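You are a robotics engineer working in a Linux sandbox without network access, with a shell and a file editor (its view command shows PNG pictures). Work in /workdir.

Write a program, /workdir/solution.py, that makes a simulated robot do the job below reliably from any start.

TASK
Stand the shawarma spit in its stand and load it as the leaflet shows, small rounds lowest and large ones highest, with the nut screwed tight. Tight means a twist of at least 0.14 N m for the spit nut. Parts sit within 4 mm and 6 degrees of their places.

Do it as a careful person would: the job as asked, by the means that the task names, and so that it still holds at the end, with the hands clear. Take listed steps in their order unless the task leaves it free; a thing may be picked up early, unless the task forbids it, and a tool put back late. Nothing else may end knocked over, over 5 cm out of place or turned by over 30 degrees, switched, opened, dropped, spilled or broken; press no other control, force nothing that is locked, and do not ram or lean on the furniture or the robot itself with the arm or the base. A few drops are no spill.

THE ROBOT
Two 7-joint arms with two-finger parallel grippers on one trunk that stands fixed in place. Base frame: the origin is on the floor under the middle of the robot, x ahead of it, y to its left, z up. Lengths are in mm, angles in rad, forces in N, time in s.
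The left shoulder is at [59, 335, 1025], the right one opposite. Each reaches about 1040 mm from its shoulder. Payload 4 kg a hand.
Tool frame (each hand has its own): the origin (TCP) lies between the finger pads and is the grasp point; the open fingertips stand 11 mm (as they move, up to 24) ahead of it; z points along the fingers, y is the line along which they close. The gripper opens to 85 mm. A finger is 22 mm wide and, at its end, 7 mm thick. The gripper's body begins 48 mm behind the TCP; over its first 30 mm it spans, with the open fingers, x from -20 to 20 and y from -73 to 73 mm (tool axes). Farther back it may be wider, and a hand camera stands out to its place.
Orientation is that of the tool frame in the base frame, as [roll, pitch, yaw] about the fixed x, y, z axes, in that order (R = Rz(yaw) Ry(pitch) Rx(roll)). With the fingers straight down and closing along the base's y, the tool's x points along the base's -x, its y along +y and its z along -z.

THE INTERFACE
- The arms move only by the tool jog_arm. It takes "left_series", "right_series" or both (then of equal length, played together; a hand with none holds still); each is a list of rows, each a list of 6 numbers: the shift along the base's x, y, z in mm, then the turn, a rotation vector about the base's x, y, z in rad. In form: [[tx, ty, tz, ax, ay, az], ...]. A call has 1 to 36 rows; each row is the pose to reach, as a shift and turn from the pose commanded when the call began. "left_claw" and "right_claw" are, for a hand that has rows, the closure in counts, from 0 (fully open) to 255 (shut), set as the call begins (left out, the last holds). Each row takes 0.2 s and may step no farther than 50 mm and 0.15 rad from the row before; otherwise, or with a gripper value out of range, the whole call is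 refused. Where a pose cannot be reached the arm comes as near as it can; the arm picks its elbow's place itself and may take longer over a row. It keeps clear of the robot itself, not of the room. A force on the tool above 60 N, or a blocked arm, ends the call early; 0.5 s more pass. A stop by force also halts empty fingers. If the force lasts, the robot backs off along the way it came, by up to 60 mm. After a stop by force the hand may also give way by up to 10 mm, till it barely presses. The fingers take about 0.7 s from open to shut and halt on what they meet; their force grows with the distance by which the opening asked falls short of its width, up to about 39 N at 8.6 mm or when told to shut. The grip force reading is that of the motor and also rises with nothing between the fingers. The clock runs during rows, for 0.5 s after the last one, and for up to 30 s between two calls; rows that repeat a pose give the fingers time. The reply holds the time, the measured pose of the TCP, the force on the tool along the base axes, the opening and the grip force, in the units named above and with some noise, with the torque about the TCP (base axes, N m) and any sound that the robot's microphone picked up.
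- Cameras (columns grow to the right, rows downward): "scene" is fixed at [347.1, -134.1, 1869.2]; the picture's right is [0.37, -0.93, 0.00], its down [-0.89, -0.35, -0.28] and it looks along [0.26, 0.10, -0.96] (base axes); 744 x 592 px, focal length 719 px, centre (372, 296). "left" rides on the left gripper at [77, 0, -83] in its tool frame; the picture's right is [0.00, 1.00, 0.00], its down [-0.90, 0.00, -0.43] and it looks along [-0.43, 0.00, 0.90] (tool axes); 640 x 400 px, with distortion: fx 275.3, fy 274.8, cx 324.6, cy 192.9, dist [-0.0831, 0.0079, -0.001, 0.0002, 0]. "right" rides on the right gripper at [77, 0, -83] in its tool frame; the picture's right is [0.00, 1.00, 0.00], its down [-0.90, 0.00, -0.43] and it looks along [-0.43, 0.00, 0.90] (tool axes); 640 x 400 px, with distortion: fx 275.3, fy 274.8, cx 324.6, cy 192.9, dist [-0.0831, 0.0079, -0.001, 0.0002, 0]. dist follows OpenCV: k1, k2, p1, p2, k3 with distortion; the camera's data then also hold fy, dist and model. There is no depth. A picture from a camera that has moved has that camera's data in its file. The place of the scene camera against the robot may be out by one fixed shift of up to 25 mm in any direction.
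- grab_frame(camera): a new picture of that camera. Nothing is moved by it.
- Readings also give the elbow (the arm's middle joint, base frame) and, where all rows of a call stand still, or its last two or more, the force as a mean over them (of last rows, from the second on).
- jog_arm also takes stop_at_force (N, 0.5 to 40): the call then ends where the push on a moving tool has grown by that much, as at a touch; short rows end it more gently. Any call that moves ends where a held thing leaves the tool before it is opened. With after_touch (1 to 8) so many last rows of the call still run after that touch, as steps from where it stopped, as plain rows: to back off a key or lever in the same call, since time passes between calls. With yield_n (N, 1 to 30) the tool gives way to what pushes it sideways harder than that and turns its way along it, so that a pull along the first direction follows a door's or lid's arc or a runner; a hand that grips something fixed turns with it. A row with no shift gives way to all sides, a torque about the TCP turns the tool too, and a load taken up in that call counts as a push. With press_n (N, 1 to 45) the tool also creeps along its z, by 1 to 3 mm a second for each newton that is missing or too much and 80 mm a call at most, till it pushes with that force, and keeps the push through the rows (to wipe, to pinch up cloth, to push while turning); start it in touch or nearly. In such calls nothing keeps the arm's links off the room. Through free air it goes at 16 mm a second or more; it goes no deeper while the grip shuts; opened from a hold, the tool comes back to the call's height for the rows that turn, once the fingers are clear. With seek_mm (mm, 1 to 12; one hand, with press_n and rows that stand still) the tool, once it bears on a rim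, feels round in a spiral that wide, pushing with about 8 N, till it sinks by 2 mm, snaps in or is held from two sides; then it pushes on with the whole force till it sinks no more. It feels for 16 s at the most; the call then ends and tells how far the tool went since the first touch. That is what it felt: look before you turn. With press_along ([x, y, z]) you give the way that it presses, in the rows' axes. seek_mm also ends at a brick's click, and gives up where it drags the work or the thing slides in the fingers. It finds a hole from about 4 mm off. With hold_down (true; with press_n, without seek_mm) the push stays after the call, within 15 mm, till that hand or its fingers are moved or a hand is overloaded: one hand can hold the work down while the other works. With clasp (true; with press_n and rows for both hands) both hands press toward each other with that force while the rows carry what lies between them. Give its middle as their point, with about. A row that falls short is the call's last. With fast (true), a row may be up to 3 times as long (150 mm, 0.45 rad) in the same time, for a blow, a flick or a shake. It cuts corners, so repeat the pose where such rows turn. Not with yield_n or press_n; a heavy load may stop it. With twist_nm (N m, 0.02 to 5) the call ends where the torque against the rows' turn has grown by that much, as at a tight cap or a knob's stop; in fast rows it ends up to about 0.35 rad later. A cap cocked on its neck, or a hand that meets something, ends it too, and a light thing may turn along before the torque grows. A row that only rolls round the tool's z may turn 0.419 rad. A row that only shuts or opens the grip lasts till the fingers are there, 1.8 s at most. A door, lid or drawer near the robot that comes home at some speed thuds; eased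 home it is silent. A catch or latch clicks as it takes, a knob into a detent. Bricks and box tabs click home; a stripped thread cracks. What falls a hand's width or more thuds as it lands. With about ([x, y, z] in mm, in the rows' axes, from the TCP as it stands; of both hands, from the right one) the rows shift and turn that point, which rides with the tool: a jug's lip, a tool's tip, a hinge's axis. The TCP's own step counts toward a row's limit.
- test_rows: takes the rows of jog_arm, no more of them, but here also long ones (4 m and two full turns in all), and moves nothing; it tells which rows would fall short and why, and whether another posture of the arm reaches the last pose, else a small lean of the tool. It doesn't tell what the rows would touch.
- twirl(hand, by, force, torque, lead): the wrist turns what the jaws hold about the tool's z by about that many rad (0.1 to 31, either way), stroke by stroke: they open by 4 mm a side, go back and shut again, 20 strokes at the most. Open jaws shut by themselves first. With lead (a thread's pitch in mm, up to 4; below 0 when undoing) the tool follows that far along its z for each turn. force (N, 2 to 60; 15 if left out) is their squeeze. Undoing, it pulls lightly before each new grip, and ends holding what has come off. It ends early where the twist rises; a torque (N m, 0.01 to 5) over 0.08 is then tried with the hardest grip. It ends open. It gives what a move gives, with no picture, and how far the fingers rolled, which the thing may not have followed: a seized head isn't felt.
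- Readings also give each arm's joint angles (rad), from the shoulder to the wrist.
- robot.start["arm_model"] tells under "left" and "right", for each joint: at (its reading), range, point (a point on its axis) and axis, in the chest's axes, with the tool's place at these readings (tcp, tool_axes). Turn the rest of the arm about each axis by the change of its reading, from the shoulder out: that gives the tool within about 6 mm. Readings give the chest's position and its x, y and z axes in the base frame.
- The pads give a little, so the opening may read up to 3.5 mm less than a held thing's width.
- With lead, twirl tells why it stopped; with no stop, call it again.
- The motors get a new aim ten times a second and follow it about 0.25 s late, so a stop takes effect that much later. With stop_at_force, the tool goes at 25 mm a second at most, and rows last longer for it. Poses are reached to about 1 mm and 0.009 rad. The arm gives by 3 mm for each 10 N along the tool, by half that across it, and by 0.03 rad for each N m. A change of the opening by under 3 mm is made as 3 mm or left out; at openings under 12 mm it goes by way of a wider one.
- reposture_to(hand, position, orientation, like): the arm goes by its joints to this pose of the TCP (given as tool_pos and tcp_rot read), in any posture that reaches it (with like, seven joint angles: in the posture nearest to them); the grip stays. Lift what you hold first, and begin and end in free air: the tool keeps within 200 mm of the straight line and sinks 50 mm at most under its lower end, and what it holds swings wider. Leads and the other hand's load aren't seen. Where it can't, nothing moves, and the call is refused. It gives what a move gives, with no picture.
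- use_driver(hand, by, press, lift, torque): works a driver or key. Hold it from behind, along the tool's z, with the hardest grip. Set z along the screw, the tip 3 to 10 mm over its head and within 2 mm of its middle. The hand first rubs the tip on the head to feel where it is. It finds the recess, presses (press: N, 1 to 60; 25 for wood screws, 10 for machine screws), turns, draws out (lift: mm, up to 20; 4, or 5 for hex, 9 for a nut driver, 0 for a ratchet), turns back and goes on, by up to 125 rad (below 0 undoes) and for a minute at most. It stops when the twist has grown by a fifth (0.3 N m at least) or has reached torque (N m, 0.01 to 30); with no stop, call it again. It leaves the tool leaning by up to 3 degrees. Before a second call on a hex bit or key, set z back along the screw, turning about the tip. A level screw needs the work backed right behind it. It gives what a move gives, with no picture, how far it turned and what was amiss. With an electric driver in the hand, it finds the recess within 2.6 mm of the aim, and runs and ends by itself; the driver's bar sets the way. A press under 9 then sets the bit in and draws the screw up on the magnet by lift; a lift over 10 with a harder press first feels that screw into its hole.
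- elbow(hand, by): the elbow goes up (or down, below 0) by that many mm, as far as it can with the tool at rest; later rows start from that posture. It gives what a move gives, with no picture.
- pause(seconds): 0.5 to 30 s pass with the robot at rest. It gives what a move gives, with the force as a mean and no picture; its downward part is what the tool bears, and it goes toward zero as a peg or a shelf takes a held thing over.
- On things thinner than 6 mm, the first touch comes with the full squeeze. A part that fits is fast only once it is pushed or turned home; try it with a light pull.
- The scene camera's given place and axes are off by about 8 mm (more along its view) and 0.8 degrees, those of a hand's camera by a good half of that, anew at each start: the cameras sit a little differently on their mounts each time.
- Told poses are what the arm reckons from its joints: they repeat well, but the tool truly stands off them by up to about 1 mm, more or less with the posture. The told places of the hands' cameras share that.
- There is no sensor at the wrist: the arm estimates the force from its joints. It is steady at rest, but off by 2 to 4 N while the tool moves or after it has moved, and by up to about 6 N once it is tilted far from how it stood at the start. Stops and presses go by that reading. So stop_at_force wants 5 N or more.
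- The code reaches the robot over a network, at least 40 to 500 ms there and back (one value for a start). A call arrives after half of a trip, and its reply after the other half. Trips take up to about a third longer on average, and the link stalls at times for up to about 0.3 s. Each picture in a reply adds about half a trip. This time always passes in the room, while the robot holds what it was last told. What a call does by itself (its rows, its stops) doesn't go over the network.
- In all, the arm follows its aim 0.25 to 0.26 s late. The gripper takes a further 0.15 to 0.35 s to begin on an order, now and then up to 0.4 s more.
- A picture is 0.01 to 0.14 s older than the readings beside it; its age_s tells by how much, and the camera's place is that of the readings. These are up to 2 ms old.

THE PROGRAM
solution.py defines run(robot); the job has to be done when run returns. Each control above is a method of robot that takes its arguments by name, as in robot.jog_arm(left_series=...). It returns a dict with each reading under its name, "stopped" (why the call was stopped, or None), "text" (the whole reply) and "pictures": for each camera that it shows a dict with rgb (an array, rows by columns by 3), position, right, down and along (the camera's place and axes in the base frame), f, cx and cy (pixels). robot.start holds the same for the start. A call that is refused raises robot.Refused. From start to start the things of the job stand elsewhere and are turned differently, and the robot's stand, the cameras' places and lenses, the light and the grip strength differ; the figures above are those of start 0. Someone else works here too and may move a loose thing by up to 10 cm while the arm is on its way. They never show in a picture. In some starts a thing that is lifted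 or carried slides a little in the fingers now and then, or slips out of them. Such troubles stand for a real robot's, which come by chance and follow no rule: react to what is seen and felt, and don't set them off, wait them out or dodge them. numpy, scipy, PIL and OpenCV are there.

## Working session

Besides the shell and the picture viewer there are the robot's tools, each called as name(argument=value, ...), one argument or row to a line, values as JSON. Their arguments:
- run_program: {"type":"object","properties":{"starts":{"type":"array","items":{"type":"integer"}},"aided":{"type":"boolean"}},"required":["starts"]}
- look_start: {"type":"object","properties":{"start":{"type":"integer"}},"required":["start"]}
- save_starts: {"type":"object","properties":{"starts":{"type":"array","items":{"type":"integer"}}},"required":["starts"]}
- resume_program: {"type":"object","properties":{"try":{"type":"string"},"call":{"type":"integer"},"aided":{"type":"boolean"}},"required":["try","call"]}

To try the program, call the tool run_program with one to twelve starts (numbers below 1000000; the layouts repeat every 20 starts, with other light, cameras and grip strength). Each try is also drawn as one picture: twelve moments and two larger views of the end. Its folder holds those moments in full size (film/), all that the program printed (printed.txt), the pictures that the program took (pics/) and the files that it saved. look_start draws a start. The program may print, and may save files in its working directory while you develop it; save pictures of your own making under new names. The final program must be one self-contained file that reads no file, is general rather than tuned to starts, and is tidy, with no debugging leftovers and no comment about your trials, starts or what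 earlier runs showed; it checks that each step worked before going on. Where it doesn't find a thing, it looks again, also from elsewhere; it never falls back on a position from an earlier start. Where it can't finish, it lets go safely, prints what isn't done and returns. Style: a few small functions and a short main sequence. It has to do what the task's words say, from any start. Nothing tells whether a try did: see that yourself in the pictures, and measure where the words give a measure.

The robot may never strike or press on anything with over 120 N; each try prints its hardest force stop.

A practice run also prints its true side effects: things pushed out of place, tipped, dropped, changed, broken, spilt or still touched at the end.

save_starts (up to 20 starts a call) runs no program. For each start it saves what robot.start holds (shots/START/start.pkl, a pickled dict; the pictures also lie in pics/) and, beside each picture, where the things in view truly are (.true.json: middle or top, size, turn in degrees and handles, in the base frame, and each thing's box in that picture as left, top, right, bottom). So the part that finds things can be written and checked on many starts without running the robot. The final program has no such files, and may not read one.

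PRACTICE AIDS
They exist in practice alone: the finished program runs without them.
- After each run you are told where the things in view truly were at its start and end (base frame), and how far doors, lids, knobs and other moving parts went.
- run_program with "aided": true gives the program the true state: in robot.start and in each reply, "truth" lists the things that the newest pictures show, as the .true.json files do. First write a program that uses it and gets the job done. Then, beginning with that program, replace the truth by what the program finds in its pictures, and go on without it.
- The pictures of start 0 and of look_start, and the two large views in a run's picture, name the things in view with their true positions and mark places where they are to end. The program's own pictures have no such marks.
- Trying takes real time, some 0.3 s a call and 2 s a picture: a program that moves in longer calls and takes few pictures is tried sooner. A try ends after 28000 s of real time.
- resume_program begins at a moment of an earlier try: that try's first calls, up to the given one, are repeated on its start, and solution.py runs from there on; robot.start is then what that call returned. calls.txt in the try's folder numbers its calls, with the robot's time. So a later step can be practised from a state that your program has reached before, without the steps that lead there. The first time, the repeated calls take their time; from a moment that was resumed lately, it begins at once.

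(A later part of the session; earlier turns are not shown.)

```bash
cd /workdir && for s in 2 9; do f=runs/020_start$s/log.txt; awk '/find_again/{f=1} f' $f | grep -v "jog stroke\|see knurls\|twist\|phase" | cut -c1-200 | head -32; grep "twist\|phase" $f | paste - - | cut -c1-150; done
```

```text
     see find_again:423     spit nut [554.5 189.4 747.5] [0. 0. 1.] score 0.72 [60] 0.1s true [554.0, 189.0, 747.0] tilt 0 err [0.5 0.4 0.5]
  61  143.3 jog take:732               l [548.  192.9 764.6] F [-2. -0.  0.] w 43.5 0.1 q [ 0.4  0.9  0.3  2.3  0.6 -0.9 -0.3] 
  62  144.9 jog take:733               l [548.1 193.1 765. ] F [-2. -0.  0.] w 27.5 41.4 q [ 0.4  0.8  0.3  2.3  0.6 -0.9 -0.3] 
  63  147.5 jog bring:741              l [548.3 193.2 815.1] F [-2. -1.  0.] w 27.5 41.5 q [ 0.3  0.7  0.3  2.3  0.7 -0.7 -0.4] 
  64  149.3 jog bring:748              l [547.8 193.6 884.8] F [-1.  0. -3.] w 27.5 41.9 q [ 0.1  0.5  0.2  2.1  1.7 -0.7 -0.8] 
  65  151.4 jog bring:748              l [ 614.5  135.1 1065.5] F [-2. -1. -1.] w 27.5 41.5 q [ 0.3  0.4  0.3  1.6  2.2 -0.9 -1.7] 
  66  153.6 jog bring:748              l [ 657.8   47.9 1045.1] F [ 1. -1. -1.] w 27.5 42.5 q [ 0.4  0.5  0.3  1.5  2.2 -0.8 -1.8] 
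     see find_held:437      spit nut [ 661.4   42.8 1028.3] [ 0.1  -0.14  0.98] score 0.27 [67, 68] 0.1s true [662.0, 41.0, 1027.0] tilt 0 err [-0.6  1.8  1.3]
  69  156.5 jog thread:762             l [ 657.4   46.4 1043.6] F [ 0. -0. -0.] w 27.5 41.8 q [ 0.4  0.5  0.3  1.5  2.2 -0.8 -1.8] 
  70  158.0 jog thread:763             l [ 685.6    5.3 1043.9] F [-2.  1. -3.] w 27.5 41.6 q [ 0.5  0.6  0.3  1.3  2.2 -0.8 -1.9] 
  71  160.4 jog thread:764             l [ 685.5    5.1 1024.9] F [-1. -1.  0.] w 27.5 41.9 q [ 0.5  0.6  0.3  1.4  2.2 -0.8 -1.9] STOP stopped in row 8 (left hand): the force on the tool changed by a
  72  161.5 jog lay:781                l [ 685.5    5.1 1024.9] F [-1. -2. -0.] w 27.5 41.6 q [ 0.5  0.6  0.3  1.4  2.2 -0.8 -1.9] 
  73  162.9 jog lay:782                l [ 685.2    5.3 1024.5] F [-1. -1. -2.] w 42.3 0.0 q [ 0.5  0.6  0.3  1.4  2.2 -0.8 -1.9] 
  74  164.7 jog lay:782                l [ 656.5   46.7 1064.1] F [-2. -1. -2.] w 42.3 0.0 q [ 0.5  0.5  0.4  1.4  2.2 -0.9 -1.9] 
     see on_stack:450       spit nut [ 690.     0.6 1008. ] [0. 0. 1.] score 0.64 [75, 76] 0.1s true [690.0, 0.0, 1007.0] tilt 0 err [0.  0.6 1. ]
  77  168.1 jog load:797               l [ 646.9  145.2 1063.2] F [ 0. -0. -2.] w 42.3 0.0 q [ 0.3  0.4  0.4  1.5  2.2 -1.  -1.7] 
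  78  171.6 jog home:568               l [ 580.1  271.  1080.9] F [-1. -3. -0.] w 42.3 0.1 q [ 0.3  0.1  0.4  2.3  0.7 -0.5 -0.6] 
  79  174.6 jog home:568               r [ 580.8 -270.3 1079.6] F [-0.  0. -1.] w 85.3 0.2 q [ 0.   0.1  0.1  2.3  0.7 -0.5 -0.5] 
  80  179.6 rep reposture:561          l [ 559.7  269.2 1110.5] F [ 0. -0.  1.] w 42.3 0.2 q [ 0.2  0.1  0.1  1.7 -0.1  0.8  0.1] 
  81  182.1 jog tighten:841            l [ 683.3    3.3 1077.8] F [-2. -1.  2.] w 45.5 0.2 q [ 0.5  0.5 -0.   1.4  0.   0.6  0. ] 
  83  185.5 jog tighten:843            l [ 683.8    3.8 1025.8] F [-0. -2. -1.] w 45.5 0.0 q [ 0.5  0.5 -0.   1.5  0.   0.4  0. ] 
  84  188.5 jog tighten:844            l [ 683.7   -2.7 1026.6] F [-0. -1. -0.] w 45.5 0.1 q [ 1.1  0.9  0.7  0.9  0.1  1.1 -1.2] 
 211  498.0 jog tighten:853            l [ 683.8   -2.6 1020.2] F [-0.  0.  0.] w 45.5 0.2 q [ 1.1  0.9  0.8  1.   0.1  1.1 -1.1] 
 212  499.7 jog tighten:853            l [ 683.9   -2.6 1070.5] F [ 0.  0. -0.] w 45.5 0.0 q [ 1.   0.9  0.8  0.8  0.1  1.2 -1.1] 
 213  502.8 jog home:568               l [ 579.9  269.7 1079.7] F [ 1.  0. -1.] w 45.5 0.1 q [ 1.   0.2  1.2  2.3  0.9 -0.6 -0.7] 
 214  506.7 rep reposture:561          l [ 579.9  270.1 1079.7] F [ 0. -0. -1.] w 45.5 0.0 q [ 0.1  0.1  0.2  2.3  0.7 -0.5 -0.5] 
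     phase -160	     phase -41
     twist -0.07 ([690.0, 0.0, 1007.0], 125.0, [1000.0, 1015.0]) ([690.0, 0.0, 877.0], -92.0, [746.0, 1008.0])	     phase 21
     twist -0.02 ([690.0, 0.0, 1007.0], 13.0, [999.0, 1014.0]) ([690.0, 0.0, 877.0], -92.0, [746.0, 1008.0])	     phase 32
     twist -0.01 ([690.0, 0.0, 1007.0], -99.0, [999.0, 1014.0]) ([690.0, 0.0, 877.0], -92.0, [746.0, 1008.0])	     phase 139
     twist 0.07 ([690.0, 0.0, 1006.0], 149.0, [999.0, 1014.0]) ([690.0, 0.0, 877.0], -92.0, [746.0, 1008.0])	     phase 80
     twist 0.02 ([690.0, 0.0, 1006.0], 37.0, [998.0, 1013.0]) ([690.0, 0.0, 877.0], -92.0, [746.0, 1008.0])	     phase 123
     twist 0.09 ([690.0, 0.0, 1006.0], -77.0, [998.0, 1013.0]) ([690.0, 0.0, 877.0], -92.0, [746.0, 1008.0])	     phase 24
     twist 0.05 ([690.0, 0.0, 1005.0], 171.0, [998.0, 1013.0]) ([690.0, 0.0, 877.0], -92.0, [746.0, 1008.0])	     phase -88
     twist 0.02 ([690.0, 0.0, 1005.0], 59.0, [998.0, 1013.0]) ([690.0, 0.0, 877.0], -93.0, [746.0, 1008.0])	     phase -17
     twist 0.05 ([690.0, 0.0, 1005.0], -54.0, [997.0, 1012.0]) ([690.0, 0.0, 877.0], -92.0, [746.0, 1008.0])	     phase -150
     twist 0.14 ([690.0, 0.0, 1004.0], -166.0, [997.0, 1012.0]) ([690.0, 0.0, 877.0], -92.0, [746.0, 1008.0])	     phase 58
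     twist -0.09 ([690.0, 0.0, 1004.0], 82.0, [997.0, 1012.0]) ([690.0, 0.0, 877.0], -92.0, [746.0, 1008.0])	     phase -36
     twist -0.02 ([690.0, 0.0, 1004.0], -29.0, [996.0, 1011.0]) ([690.0, 0.0, 877.0], -92.0, [746.0, 1008.0])	     phase -49
     twist -0.03 ([690.0, 0.0, 1003.0], -142.0, [996.0, 1011.0]) ([690.0, 0.0, 877.0], -92.0, [746.0, 1008.0])	     phase 146
     twist 0.13 ([690.0, 0.0, 1003.0], 106.0, [996.0, 1011.0]) ([690.0, 0.0, 877.0], -92.0, [746.0, 1008.0])	     phase -29
     twist 0.11 ([690.0, 0.0, 1003.0], -6.0, [995.0, 1010.0]) ([690.0, 0.0, 877.0], -93.0, [746.0, 1008.0])	     phase 124
     twist 0.32 ([690.0, 0.0, 1003.0], -118.0, [995.0, 1010.0]) ([690.0, 0.0, 877.0], -92.0, [746.0, 1008.0])	     phase -70
     twist -0.01 ([690.0, 0.0, 1002.0], 129.0, [995.0, 1010.0]) ([690.0, 0.0, 877.0], -92.0, [746.0, 1008.0])	     phase 132
     twist 0.01 ([690.0, 0.0, 1002.0], 17.0, [994.0, 1009.0]) ([690.0, 0.0, 877.0], -92.0, [746.0, 1008.0])	     phase -44
     twist 0.04 ([690.0, 0.0, 1002.0], -96.0, [994.0, 1009.0]) ([690.0, 0.0, 877.0], -92.0, [746.0, 1008.0])	     phase 147
     twist 0.26 ([690.0, 0.0, 1002.0], -124.0, [994.0, 1009.0]) ([690.0, 0.0, 877.0], -92.0, [746.0, 1008.0])	     phase 85
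     twist 0.25 ([690.0, 0.0, 1002.0], -125.0, [994.0, 1009.0]) ([690.0, 0.0, 877.0], -92.0, [746.0, 1008.0])	     phase 111
     twist 0.36 ([690.0, 0.0, 1001.0], -125.0, [994.0, 1009.0]) ([690.0, 0.0, 877.0], -92.0, [746.0, 1008.0])	     phase 111
     twist 0.28 ([690.0, 0.0, 1001.0], -125.0, [994.0, 1009.0]) ([690.0, 0.0, 877.0], -92.0, [746.0, 1008.0])	     phase 116
     twist 0.25 ([690.0, 0.0, 1001.0], -125.0, [994.0, 1009.0]) ([690.0, 0.0, 877.0], -92.0, [746.0, 1008.0])	     phase 110
     twist 0.35 ([690.0, 0.0, 1001.0], -124.0, [994.0, 1009.0]) ([690.0, 0.0, 877.0], -92.0, [746.0, 1008.0])	     phase 74
     see find_again:423     spit nut [554.6 190.5 748. ] [0. 0. 1.] score 0.74 [60] 0.1s true [556.0, 190.0, 747.0] tilt 0 err [-1.4  0.5  1. ]
  61  130.3 jog take:732               l [547.7 194.  765.1] F [-1.  3.  1.] w 42.9 0.1 q [ 0.4  0.8  0.3  2.3  0.6 -0.9 -0.3] 
  62  132.0 jog take:733               l [548.1 193.9 765.5] F [-1.  3.  2.] w 28.2 22.9 q [ 0.4  0.8  0.3  2.3  0.6 -0.9 -0.3] 
  63  133.7 jog bring:741              l [548.1 193.7 816.2] F [-0.  1. -0.] w 28.2 23.0 q [ 0.3  0.7  0.3  2.3  0.7 -0.7 -0.4] 
  64  135.4 jog bring:748              l [548.8 194.2 885.6] F [-3.  1. -2.] w 28.2 22.8 q [ 0.1  0.5  0.2  2.1  1.7 -0.7 -0.8] 
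  65  137.4 jog bring:748              l [ 614.9  135.1 1065. ] F [-3.  1. -0.] w 28.2 23.2 q [ 0.3  0.4  0.3  1.6  2.2 -0.9 -1.7] 
  66  138.8 jog bring:748              l [ 656.7   44.1 1045.7] F [-3.  2. -1.] w 28.2 23.2 q [ 0.4  0.5  0.3  1.5  2.2 -0.8 -1.8] 
     see find_held:437      spit nut [ 661.    38.  1028.4] [ 0.01 -0.01  1.  ] score 0.27 [67, 68] 0.1s true [661.0, 38.0, 1028.0] tilt 1 err [-0.   0.   0.4]
  69  140.2 jog thread:762             l [ 657.    45.  1045.8] F [-2.  2. -1.] w 28.2 23.1 q [ 0.4  0.5  0.3  1.5  2.2 -0.8 -1.8] 
  70  141.5 jog thread:763             l [ 685.2    5.  1044.7] F [-2.  2. -1.] w 28.2 23.3 q [ 0.5  0.6  0.4  1.3  2.2 -0.8 -2. ] 
  71  143.8 jog thread:764             l [ 686.2    5.4 1025.3] F [-3.  3.  1.] w 28.2 23.0 q [ 0.5  0.6  0.3  1.4  2.2 -0.8 -1.9] STOP stopped in row 8 (left hand): the force on the tool changed by a
  72  144.6 jog lay:781                l [ 684.7    6.1 1025.4] F [-2.  1.  1.] w 28.2 22.5 q [ 0.5  0.6  0.3  1.4  2.2 -0.8 -1.9] 
  73  145.9 jog lay:782                l [ 684.8    6.1 1025.4] F [-2.  1.  1.] w 43.2 0.1 q [ 0.5  0.6  0.3  1.4  2.2 -0.8 -1.9] 
  74  147.5 jog lay:782                l [ 656.2   47.2 1064.6] F [-2. -0. -1.] w 43.2 0.0 q [ 0.5  0.5  0.4  1.4  2.2 -0.9 -1.9] 
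     see on_stack:450       spit nut [ 689.4    0.4 1007.3] [0. 0. 1.] score 0.55 [75, 76] 0.1s true [690.0, 0.0, 1008.0] tilt 0 err [-0.6  0.4 -0.7]
  77  149.4 jog load:797               l [ 645.9  147.  1065.7] F [-3.  0.  1.] w 43.2 0.0 q [ 0.3  0.4  0.4  1.5  2.2 -1.  -1.7] 
  78  152.0 jog home:568               l [ 580.   270.  1079.1] F [-1.  2.  3.] w 43.2 0.0 q [ 0.3  0.1  0.4  2.3  0.8 -0.5 -0.6] 
  79  154.0 jog home:568               r [ 579.1 -271.4 1080.3] F [-1.  3. -1.] w 85.1 0.0 q [-0.   0.1  0.1  2.3  0.7 -0.5 -0.5] 
  80  159.2 rep reposture:561          l [ 559.6  270.1 1109.5] F [-1.  2.  2.] w 43.2 0.2 q [ 0.2  0.1  0.1  1.7 -0.1  0.8  0.1] 
  81  162.2 jog tighten:841            l [ 683.3    3.1 1077.9] F [-1.  1.  2.] w 46.1 0.1 q [ 0.4  0.5 -0.1  1.4  0.   0.5 -0. ] 
  83  165.9 jog tighten:843            l [ 683.2    3.  1028.3] F [-2.  1.  3.] w 46.1 0.0 q [ 0.4  0.5 -0.1  1.5  0.   0.4 -0. ] 
  84  168.3 jog tighten:844            l [ 683.1   -4.3 1027.1] F [-0. -0.  2.] w 46.1 0.0 q [ 1.   0.9  0.7  0.9  0.1  1.1 -1.2] 
 211  449.3 jog tighten:853            l [ 683.1   -3.6 1021.6] F [ 2. -0.  3.] w 45.1 0.1 q [ 1.1  0.9  0.8  1.   0.   1.1 -1.1] 
 212  450.7 jog tighten:853            l [ 682.9   -3.9 1071.5] F [ 2. -0.  2.] w 45.1 0.0 q [ 1.1  0.9  0.8  0.8  0.   1.2 -1.1] 
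 213  453.7 jog home:568               l [ 579.8  270.1 1079.8] F [0. 0. 3.] w 45.1 0.1 q [ 1.   0.1  1.2  2.3  0.9 -0.6 -0.7] 
 214  457.3 rep reposture:561          l [ 580.   270.4 1080.2] F [-1.  1.  3.] w 45.1 0.1 q [ 0.1  0.1  0.2  2.3  0.7 -0.5 -0.5] 
     phase -116	     phase 45
     twist -0.14 ([690.0, 0.0, 1007.0], 118.0, [1000.0, 1015.0]) ([690.0, 0.0, 877.0], -91.0, [746.0, 1008.0])	     phase -142
     twist -0.13 ([690.0, 0.0, 1007.0], 6.0, [999.0, 1014.0]) ([690.0, 0.0, 877.0], -92.0, [746.0, 1008.0])	     phase 30
     twist 0.18 ([690.0, 0.0, 1007.0], -108.0, [999.0, 1014.0]) ([690.0, 0.0, 877.0], -91.0, [746.0, 1008.0])	     phase -116
     twist 0.22 ([690.0, 0.0, 1006.0], 140.0, [999.0, 1014.0]) ([690.0, 0.0, 877.0], -92.0, [746.0, 1008.0])	     phase 63
     twist -0.11 ([690.0, 0.0, 1006.0], 30.0, [998.0, 1013.0]) ([690.0, 0.0, 877.0], -92.0, [746.0, 1008.0])	     phase 165
     twist -0.07 ([690.0, 0.0, 1006.0], -83.0, [998.0, 1013.0]) ([690.0, 0.0, 877.0], -91.0, [746.0, 1008.0])	     phase -5
     twist -0.17 ([690.0, 0.0, 1005.0], 166.0, [998.0, 1013.0]) ([690.0, 0.0, 877.0], -89.0, [746.0, 1008.0])	     phase 132
     twist -0.14 ([690.0, 0.0, 1005.0], 55.0, [998.0, 1013.0]) ([690.0, 0.0, 877.0], -91.0, [746.0, 1008.0])	     phase -75
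     twist -0.01 ([690.0, 0.0, 1005.0], -56.0, [997.0, 1012.0]) ([690.0, 0.0, 877.0], -92.0, [746.0, 1008.0])	     phase 73
     twist -0.23 ([690.0, 0.0, 1004.0], -170.0, [997.0, 1012.0]) ([690.0, 0.0, 877.0], -91.0, [746.0, 1008.0])	     phase -77
     twist 0.16 ([690.0, 0.0, 1004.0], 78.0, [997.0, 1012.0]) ([690.0, 0.0, 877.0], -91.0, [746.0, 1008.0])	     phase 84
     twist -0.02 ([690.0, 0.0, 1004.0], -34.0, [996.0, 1011.0]) ([690.0, 0.0, 877.0], -92.0, [746.0, 1008.0])	     phase -101
     twist -0.15 ([690.0, 0.0, 1003.0], -146.0, [996.0, 1011.0]) ([690.0, 0.0, 877.0], -91.0, [746.0, 1008.0])	     phase 63
     twist 0.06 ([690.0, 0.0, 1003.0], 101.0, [996.0, 1011.0]) ([690.0, 0.0, 877.0], -91.0, [746.0, 1008.0])	     phase -102
     twist -0.07 ([690.0, 0.0, 1003.0], -12.0, [995.0, 1010.0]) ([690.0, 0.0, 877.0], -91.0, [746.0, 1008.0])	     phase 80
     twist -0.06 ([690.0, 0.0, 1003.0], -123.0, [995.0, 1010.0]) ([690.0, 0.0, 877.0], -91.0, [746.0, 1008.0])	     phase -133
     twist 0.03 ([690.0, 0.0, 1002.0], 125.0, [995.0, 1010.0]) ([690.0, 0.0, 877.0], -91.0, [746.0, 1008.0])	     phase 44
     twist 0.13 ([690.0, 0.0, 1002.0], 12.0, [994.0, 1009.0]) ([690.0, 0.0, 877.0], -92.0, [746.0, 1008.0])	     phase -112
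     twist 0.11 ([690.0, 0.0, 1002.0], -101.0, [994.0, 1009.0]) ([690.0, 0.0, 877.0], -91.0, [746.0, 1008.0])	     phase 64
     twist 0.33 ([690.0, 0.0, 1002.0], -133.0, [994.0, 1009.0]) ([690.0, 0.0, 877.0], -92.0, [746.0, 1008.0])	     phase 116
     twist 0.24 ([690.0, 0.0, 1001.0], -131.0, [994.0, 1009.0]) ([690.0, 0.0, 877.0], -91.0, [746.0, 1008.0])	     phase 63
     twist 0.27 ([690.0, 0.0, 1001.0], -130.0, [994.0, 1009.0]) ([690.0, 0.0, 877.0], -90.0, [746.0, 1008.0])	     phase 59
     twist 0.18 ([690.0, 0.0, 1001.0], -132.0, [994.0, 1009.0]) ([690.0, 0.0, 877.0], -92.0, [746.0, 1008.0])	     phase 93
     twist 0.34 ([690.0, 0.0, 1002.0], -132.0, [994.0, 1009.0]) ([690.0, 0.0, 877.0], -92.0, [746.0, 1008.0])	     phase 93
     twist 0.13 ([690.0, 0.0, 1001.0], -133.0, [994.0, 1009.0]) ([690.0, 0.0, 877.0], -92.0, [746.0, 1008.0])	     phase 114
```

```bash
cd /workdir && wc -l src/*.py && cat src/p1.py
```

```text
   68 src/dbg.py
  338 src/p1.py
  113 src/p2.py
  194 src/p3.py
  241 src/p4.py
  954 total
"""Stand the shawarma spit in its stand and load it as the leaflet shows.

Lengths are in mm and directions in degrees. The pose of a thing is two rows: its middle and its axis.
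Things are found by matching their outlines to the pictures of the two hand cameras.
"""
import contextlib
import itertools

import cv2
import numpy as np
from scipy.optimize import least_squares
from scipy.spatial.transform import Rotation

AXES = np.eye(3)
FLAT, UP = AXES[:2], AXES[2]


class Mishap(Exception):
    """Something did not go as it should."""


def require(condition, complaint):
    if not condition:
        raise Mishap(complaint)


# ---------------------------------------------------------------- geometry

def dot(a, b):
    return np.einsum('...i,...i', a, b)


def unit(v):
    return v / (np.sqrt(dot(v, v))[..., None] + 1e-12)


def heading(azimuth):
    a = np.radians(azimuth)
    return np.stack([np.cos(a), np.sin(a), 0 * a], -1)


def turn(vector):
    return Rotation.from_rotvec(vector).as_matrix()


def posed(middle, axis=UP):
    return np.stack(np.broadcast_arrays(middle, axis), -2).astype(float)


def leeway(shifts, tilts=()):
    """The ways in which a pose may stray, from vectors for its middle and vectors for its axis."""
    return np.array([[shift, 0 * UP] for shift in shifts] + [[0 * UP, tilt] for tilt in tilts], float)


def strayed(poses, amounts, spread):
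    poses = poses + np.tensordot(amounts, spread, 1)
    return posed(poses[..., 0, :], unit(poses[..., 1, :]))


def spokes(axis, count):
    """Unit vectors all round an axis."""
    first = unit(np.cross(axis, [0.8, 0.1, 0.6]))
    angle = np.linspace(0, 2 * np.pi, count, endpoint=False)[:, None]
    return np.cos(angle) * first + np.sin(angle) * np.cross(axis, first)


def grid(low, high, step):
    lines = [np.arange(a, b + step / 2, step) for a, b in zip(low, high)]
    return np.stack(np.meshgrid(*lines, indexing='ij'), -1).reshape(-1, 3)


# ---------------------------------------------------------------- shapes
# edges(poses, eye) gives points on the edges that show from the eye, and the edges' directions there.

class Part:
    """A turned body with a hole along its axis; the profile lists (radius, height) of its rings."""

    def __init__(self, name, profile, hole, tint, squeeze=0):
        self.name, self.profile, self.hole, self.tint, self.squeeze = name, np.array(profile, float), hole, tint, squeeze
        self.radius, self.height = self.profile[:, 0].max(), np.ptp(self.profile[:, 1])

    def edges(self, poses, eye, count=24):
        middle, axis = poses[..., :1, :], poses[..., 1:, :]
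        out = spokes(axis, count)
        sight = unit(eye - middle - self.radius * out)
        face, flank = dot(axis, sight), dot(out, sight)
        normal = np.stack([abs(face), -np.sign(face) * flank], -1)
        ring = self.profile[(normal @ self.profile.T).argmax(-1)]
        return (middle + ring[..., :1] * out + ring[..., 1:] * axis,
                np.cross(normal[..., :1] * out + normal[..., 1:] * axis, sight))

    def details(self, pose, eye):
        """The outline and the mouth of the hole."""
        points, along = self.edges(pose, eye, 48)
        out = spokes(pose[1], 24)
        mouth = pose[0] + np.sign((eye - pose[0]) @ pose[1]) * pose[1] * self.height / 2 + self.hole * out
        return np.r_[points, mouth], np.r_[along, np.cross(pose[1], out)]


class Rod:
    """The sides of a stepped rod; each stretch is (radius, from, to) along its axis."""
    tint = None

    def __init__(self, *stretches):
        self.rings = np.array([(side * radius, height) for radius, low, high in stretches
                               for height in np.linspace(low, high, 8) for side in (-1, 1)])

    def edges(self, poses, eye):
        middle, axis = poses[..., :1, :], poses[..., 1:, :]
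        points = middle + self.rings[:, :1] * unit(np.cross(axis, eye - middle)) + self.rings[:, 1:] * axis
        return points, np.broadcast_to(axis, points.shape)

    details = edges


class Square:
    """A level square; its axis runs along a side."""
    tint = None

    def __init__(self, side):
        self.side = side

    def edges(self, poses, eye):
        middle, axis = poses[..., :1, :], poses[..., 1:, :]
        along = np.concatenate([axis, np.cross(UP, axis), -axis, np.cross(axis, UP)], -2).repeat(8, -2)
        offset = np.tile(np.linspace(-0.38, 0.38, 8), 4)[:, None]
        return middle + self.side * (np.cross(along, UP) / 2 + offset * along), along

    details = edges


class Pads:
    """The edges of the open fingers' pads, in the tool frame."""
    tint = None
    lines = np.array([[(11, 44, -24), (11, 44, 4)], [(11, 49, -24), (11, 49, 4)], [(-11, 42.6, -24), (-11, 42.6, 2)],
                      [(-5, 42.6, 10.5), (5, 42.6, 10.5)], [(11, 44.6, -27), (11, 48, -27)], [(11, 43, 7), (11, 48, 7)]])

    def edges(self, poses, eye):
        start, end = np.r_[self.lines, self.lines * [1, -1, 1]].swapaxes(0, 1)
        points = poses[..., :1, :] + np.linspace(start, end, 5).reshape(-1, 3)
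        return points, np.broadcast_to(np.tile(unit(end - start), (5, 1)), points.shape)

    details = edges


def slab(radius, height, bevel):
    return [(radius - bevel * k, side * (height / 2 - bevel * (1 - k))) for side in (-1, 1) for k in (0, 1)]


CHICKEN, CREAM, STEEL, TEAL = (0.48, -0.46), (0.13, -0.14), (0.04, -0.05), (-0.32, 0.14)  # log red and blue over green
PLATE = Part('foot plate', slab(41, 6, 0.5), 6.5, STEEL)
SMALL = Part('small round', slab(42.5, 14, 2.5), 6.5, CHICKEN, 10)
FAT = Part('fat round', slab(47.5, 14, 2.5), 6.5, CREAM, 10.5)
MEDIUM = Part('medium round', slab(52.5, 14, 2.5), 6.5, CHICKEN, 10)
LARGE = Part('large round', slab(62.5, 14, 2.5), 6.5, CHICKEN, 9)
ONION = Part('onion half', [(26.5, -10), (27, -3), (25.5, 1), (22, 5), (17, 8), (10, 10)], 7, (0.55, 0.08), 49)
TOMATO = Part('tomato', [(12, -17), (19, -13.5), (24, -8), (26.5, -2.5), (26.5, 2.5), (24, 8), (19, 13.5), (12, 17)],
              7, (0.92, -0.33), 48.5)
COLLAR = Part('top collar', slab(17.5, 12, 0.5), 6.7, STEEL)
NUT = Part('spit nut', slab(13.3, 15, 1), 4.2, (0.22, -0.85))
ROUNDS = [PLATE, SMALL, SMALL, FAT, MEDIUM, MEDIUM, MEDIUM, FAT, LARGE, LARGE, LARGE]  # in the leaflet's order
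TOPS = [ONION, TOMATO, COLLAR, NUT]

RIM, SOCKET, HOLDER = Part('rim of the tray', [(85.5, 0)], 84, STEEL), Square(32), Square(54)
FLANGE = Part('flange of the spit', slab(13, 6, 0.5), 5, None)  # the pose of the spit is that of its flange
SHOULDER, TIP = 217, 231  # heights on the spit
SHAFT = Rod((5, 20, 110), (5, 120, 210))


# ---------------------------------------------------------------- pictures

CAMERA = np.array([77.0, 0.0, -83.0])  # the hand camera in the tool frame
CAMERA_AXES = np.array([[0, 1, 0], [-0.903, 0, -0.43], [-0.43, 0, 0.903]])
MOUNT = np.outer([1, 0, 0], -CAMERA_AXES @ CAMERA)


class View:
    """A picture with the place and the lens of its camera."""

    def __init__(self, picture, tool, mount, grey):
        u, _, vt = np.linalg.svd(np.array([picture['right'], picture['down'], picture['along']], float))
        self.picture, self.tool, self.told_axes = picture, tool, u @ vt
        self.lens = np.array([[picture['f'], 0, picture['cx']], [0, picture['fy'], picture['cy']], [0, 0, 1]], float)
        self.dist = np.array(picture['dist'], float)
        self.remount(mount)
        self.rgb, self.grey = picture['rgb'], grey
        self.smooth = cv2.GaussianBlur(self.rgb.astype(np.float32), (0, 0), 0.7)
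        self.dark = 0.45 * np.median(self.smooth.max(-1))
        dy, dx = np.gradient(self.smooth, axis=(0, 1))
        flow = cv2.GaussianBlur(np.dstack([dot(dx, dx) - dot(dy, dy), 2 * dot(dx, dy), dot(dx, dx) + dot(dy, dy)]), (0, 0), 1.2)
        self.contours = flow[..., :2] / (flow[..., 2:] + 60)  # cosine and sine of twice the gradient's angle

    def remount(self, mount):
        """Place the camera; mount holds the TCP in its frame, the error of its axes and the error of its arm."""
        self.axes = turn(mount[1]).T @ self.told_axes
        self.eye = self.tool - mount[0] @ self.axes + mount[2]

    def project(self, points):
        local = (points - self.eye) @ self.axes.T
        x, y = (np.clip(local[..., k] / np.maximum(local[..., 2], 1), -2, 2) for k in (0, 1))
        k1, k2, p1, p2, k3 = self.dist
        r = x * x + y * y
        gain = 1 + r * (k1 + r * (k2 + r * k3)) + 2 * (p1 * y + p2 * x)
        return np.stack([x * gain + p2 * r, y * gain + p1 * r], -1) * self.lens.diagonal()[:2] + self.lens[:2, 2]

    def trace(self, points, along):
        """Where edges lie in the picture, and the way across them."""
        pixels = self.project(points)
        return pixels, unit(self.project(points + 0.5 * along) - pixels)[..., ::-1] * [1, -1]

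    def holds(self, pixels):
        return ((pixels > 2) & (pixels < np.array(self.rgb.shape[1::-1]) - 3)).all(-1)

    def tints(self, points):
        """The tint at points, regardless of brightness, and their colour."""
        colour = sample(self.smooth, self.project(points))
        return np.log((colour[..., ::2] + 8) / (colour[..., 1:2] + 8)) - self.grey, colour

    def likeness(self, tint, points):
        """How well points match a tint; glare may be anything, and what is dark is the gripper."""
        seen, colour = self.tints(points)
        miss = seen - np.clip(seen @ tint / np.dot(tint, tint), 0.7, 1.4)[..., None] * np.array(tint)
        match = np.exp(-dot(miss, miss) / (0.1 + 0.12 * np.hypot(*tint)) ** 2)
        return np.maximum(match * (colour[..., 0] + colour[..., 2] > 2 * self.dark), 0.8 * (colour[..., 1] > 240))


def sample(image, pixels):
    return cv2.remap(image, pixels.astype(np.float32), None, cv2.INTER_LINEAR, borderMode=cv2.BORDER_REPLICATE)


def evidence(shape, poses, view):
    """Per pose, how much of the shape's outline shows in the shape's colour, and how much lies in the picture."""
    points, along = shape.edges(poses, view.eye)
    pixels, across = view.trace(points, along)
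    x, y = across[..., 0], across[..., 1]
    match = dot(sample(view.contours, pixels), np.stack([x * x - y * y, 2 * x * y], -1))
    if shape.tint:
        match *= view.likeness(shape.tint, 0.75 * points + 0.25 * poses[:, :1])
    inside = view.holds(pixels)
    return np.stack([(match * inside).mean(-1), inside.mean(-1)], -1)


def ranked(shape, poses, views, keep):
    """The poses that match best, with their scores; poor ones are dropped picture by picture."""
    sums = np.zeros((len(poses), 2))
    for count, view in enumerate(views, 1):
        sums += np.concatenate([evidence(shape, some, view) for some in np.array_split(poses, len(poses) // 2000 + 1)])
        best = np.argsort(-(sums[:, 0] + 0.3) / (sums[:, 1] + 1))[:max(keep, len(poses) // (2 if count > 1 else 1))]
        poses, sums = poses[best], sums[best]
    scores = sums[:, 0] / np.maximum(sums[:, 1], 0.4 * len(views))
    best = np.argsort(-scores)[:keep]
    return poses[best], scores[best]


def search(shape, guesses, views, spread):
    """The best pose near any of the guesses, and its score; the rows of spread are the ways in which it may stray."""
    random = np.random.default_rng(0)
    poses, scores = ranked(shape, guesses, views, 40)
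    for scale in (1, 0.6, 0.3):
        strays = strayed(poses, scale * random.normal(size=(15, len(poses), len(spread))), spread)
        poses, scores = ranked(shape, np.concatenate([poses, *strays]), views, 40)
    return fit(shape, poses[0], views, spread), scores[0]


def nearest_edges(view, pixels, across, reach):
    """The colour steps next to the given pixels, and how much each is to be trusted."""
    steps = np.arange(-reach - 1, reach + 1.01, 0.25)
    line = sample(view.smooth, pixels[:, None] + steps[:, None] * across[:, None])
    slope, steps = np.linalg.norm(line[:, 4:] - line[:, :-4], axis=-1), steps[2:-2]
    peak = np.pad((slope[:, 1:-1] >= slope[:, 2:]) & (slope[:, 1:-1] >= slope[:, :-2]), ((0, 0), (1, 1)))
    best = (peak * np.sqrt(slope) * np.exp(-(steps / reach) ** 2)).argmax(1)
    trust = (peak * slope ** 2 / (slope ** 2 + 64))[np.arange(len(best)), best] * view.holds(pixels)
    return pixels + steps[best, None] * across, trust


def fit(shape, guess, views, spread):
    """Settle a pose on the edges that lie next to its own."""
    def misses(change, found):
        gaps = [trust * dot(view.project(shape.details(strayed(guess, change, spread), view.eye)[0]) - pixels, across)
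                for view, across, pixels, trust in found]
        return np.concatenate(gaps + [0.3 * change])

    change = np.zeros(len(spread))
    for reach in (4, 3, 2):
        traces = [(view, *view.trace(*shape.details(strayed(guess, change, spread), view.eye))) for view in views]
        found = [(view, across, *nearest_edges(view, pixels, across, reach)) for view, pixels, across in traces]
        change = least_squares(misses, change, loss='cauchy', f_scale=reach / 4, max_nfev=10, args=(found,)).x
    return strayed(guess, change, spread)


def ray_gaps(a, b, rays_a, rays_b):
    """For pairs of rays from two views: by how many pixels they miss each other, and where they meet."""
    rays_a, rays_b, base = rays_a @ a.axes, rays_b @ b.axes, b.eye - a.eye
    normal = np.cross(rays_a, rays_b)
    far_a, far_b = (dot(np.cross(base, rays), normal) / (dot(normal, normal) + 1e-12) for rays in (rays_b, rays_a))
    return a.lens[0, 0] * (unit(normal) @ base) / np.hypot(far_a, far_b), a.eye + far_a[:, None] * rays_a, np.minimum(far_a, far_b)


def shared_marks(views):
    """For each two views, the rays to the marks that both show."""
    sift, marks = cv2.SIFT_create(1500, contrastThreshold=0.015, enable_precise_upscale=True), []
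    for view in views:
        spots, looks = sift.detectAndCompute(cv2.cvtColor(view.rgb, cv2.COLOR_RGB2GRAY), None)
        flat = cv2.undistortPointsIter(np.array([[spot.pt] for spot in spots]), view.lens, view.dist, None, None, (3, 30, 1e-9))
        marks.append((view, unit(np.c_[flat[:, 0], np.ones(len(flat))]), looks))
    for (a, rays_a, looks_a), (b, rays_b, looks_b) in itertools.combinations(marks, 2):
        pairs = [(p.queryIdx, p.trainIdx) for p, q in cv2.BFMatcher().knnMatch(looks_a, looks_b, 2) if p.distance < 0.7 * q.distance]
        i, j = np.array(pairs, int).reshape(-1, 2).T
        gap, _, far = ray_gaps(a, b, rays_a[i], rays_b[j])
        good = (abs(gap) < 12) & (far > 140) & (far < 900)
        yield a, b, rays_a[i[good]], rays_b[j[good]]


def seen_tcp(views):
    """Where the TCP lies in the frame of a camera, told from the fingers that show in all of its views."""
    picture = dict(views[0].picture, rgb=np.median([view.rgb for view in views], 0), **dict(zip(('right', 'down', 'along'), CAMERA_AXES)))
    guesses = around(posed(0 * UP), (16, 16, 26), 1.6, CAMERA_AXES)
    return CAMERA_AXES @ (find('gripper', Pads(), guesses, [View(picture, 0 * UP, MOUNT, 0)], leeway(AXES))[0] - CAMERA)


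def calibrate(left, right):
    """Find how the two cameras sit on their mounts; also gives the places of the marks that they saw."""
    shared, tcps = list(shared_marks(left + right)), [seen_tcp(left), seen_tcp(right)]

    def mounts(errors):
        return np.stack([tcps, 0.008 * errors[:6].reshape(2, 3), np.outer([0.6, -0.6], errors[6:])], 1)

    def gaps(errors):
        for views, mount in zip((left, right), mounts(errors)):
            for view in views:
                view.remount(mount)
        return np.concatenate([ray_gaps(*pair)[0] for pair in shared])

    errors = np.zeros(9)
    for scale in (2, 0.3):
        errors = least_squares(lambda e: np.r_[gaps(e), np.tile(0.1 * e, 16)], errors, loss='cauchy', f_scale=scale).x
    agree = abs(gaps(errors)) < 0.5
    return mounts(errors), np.concatenate([ray_gaps(*pair)[1] for pair in shared])[agree]
```

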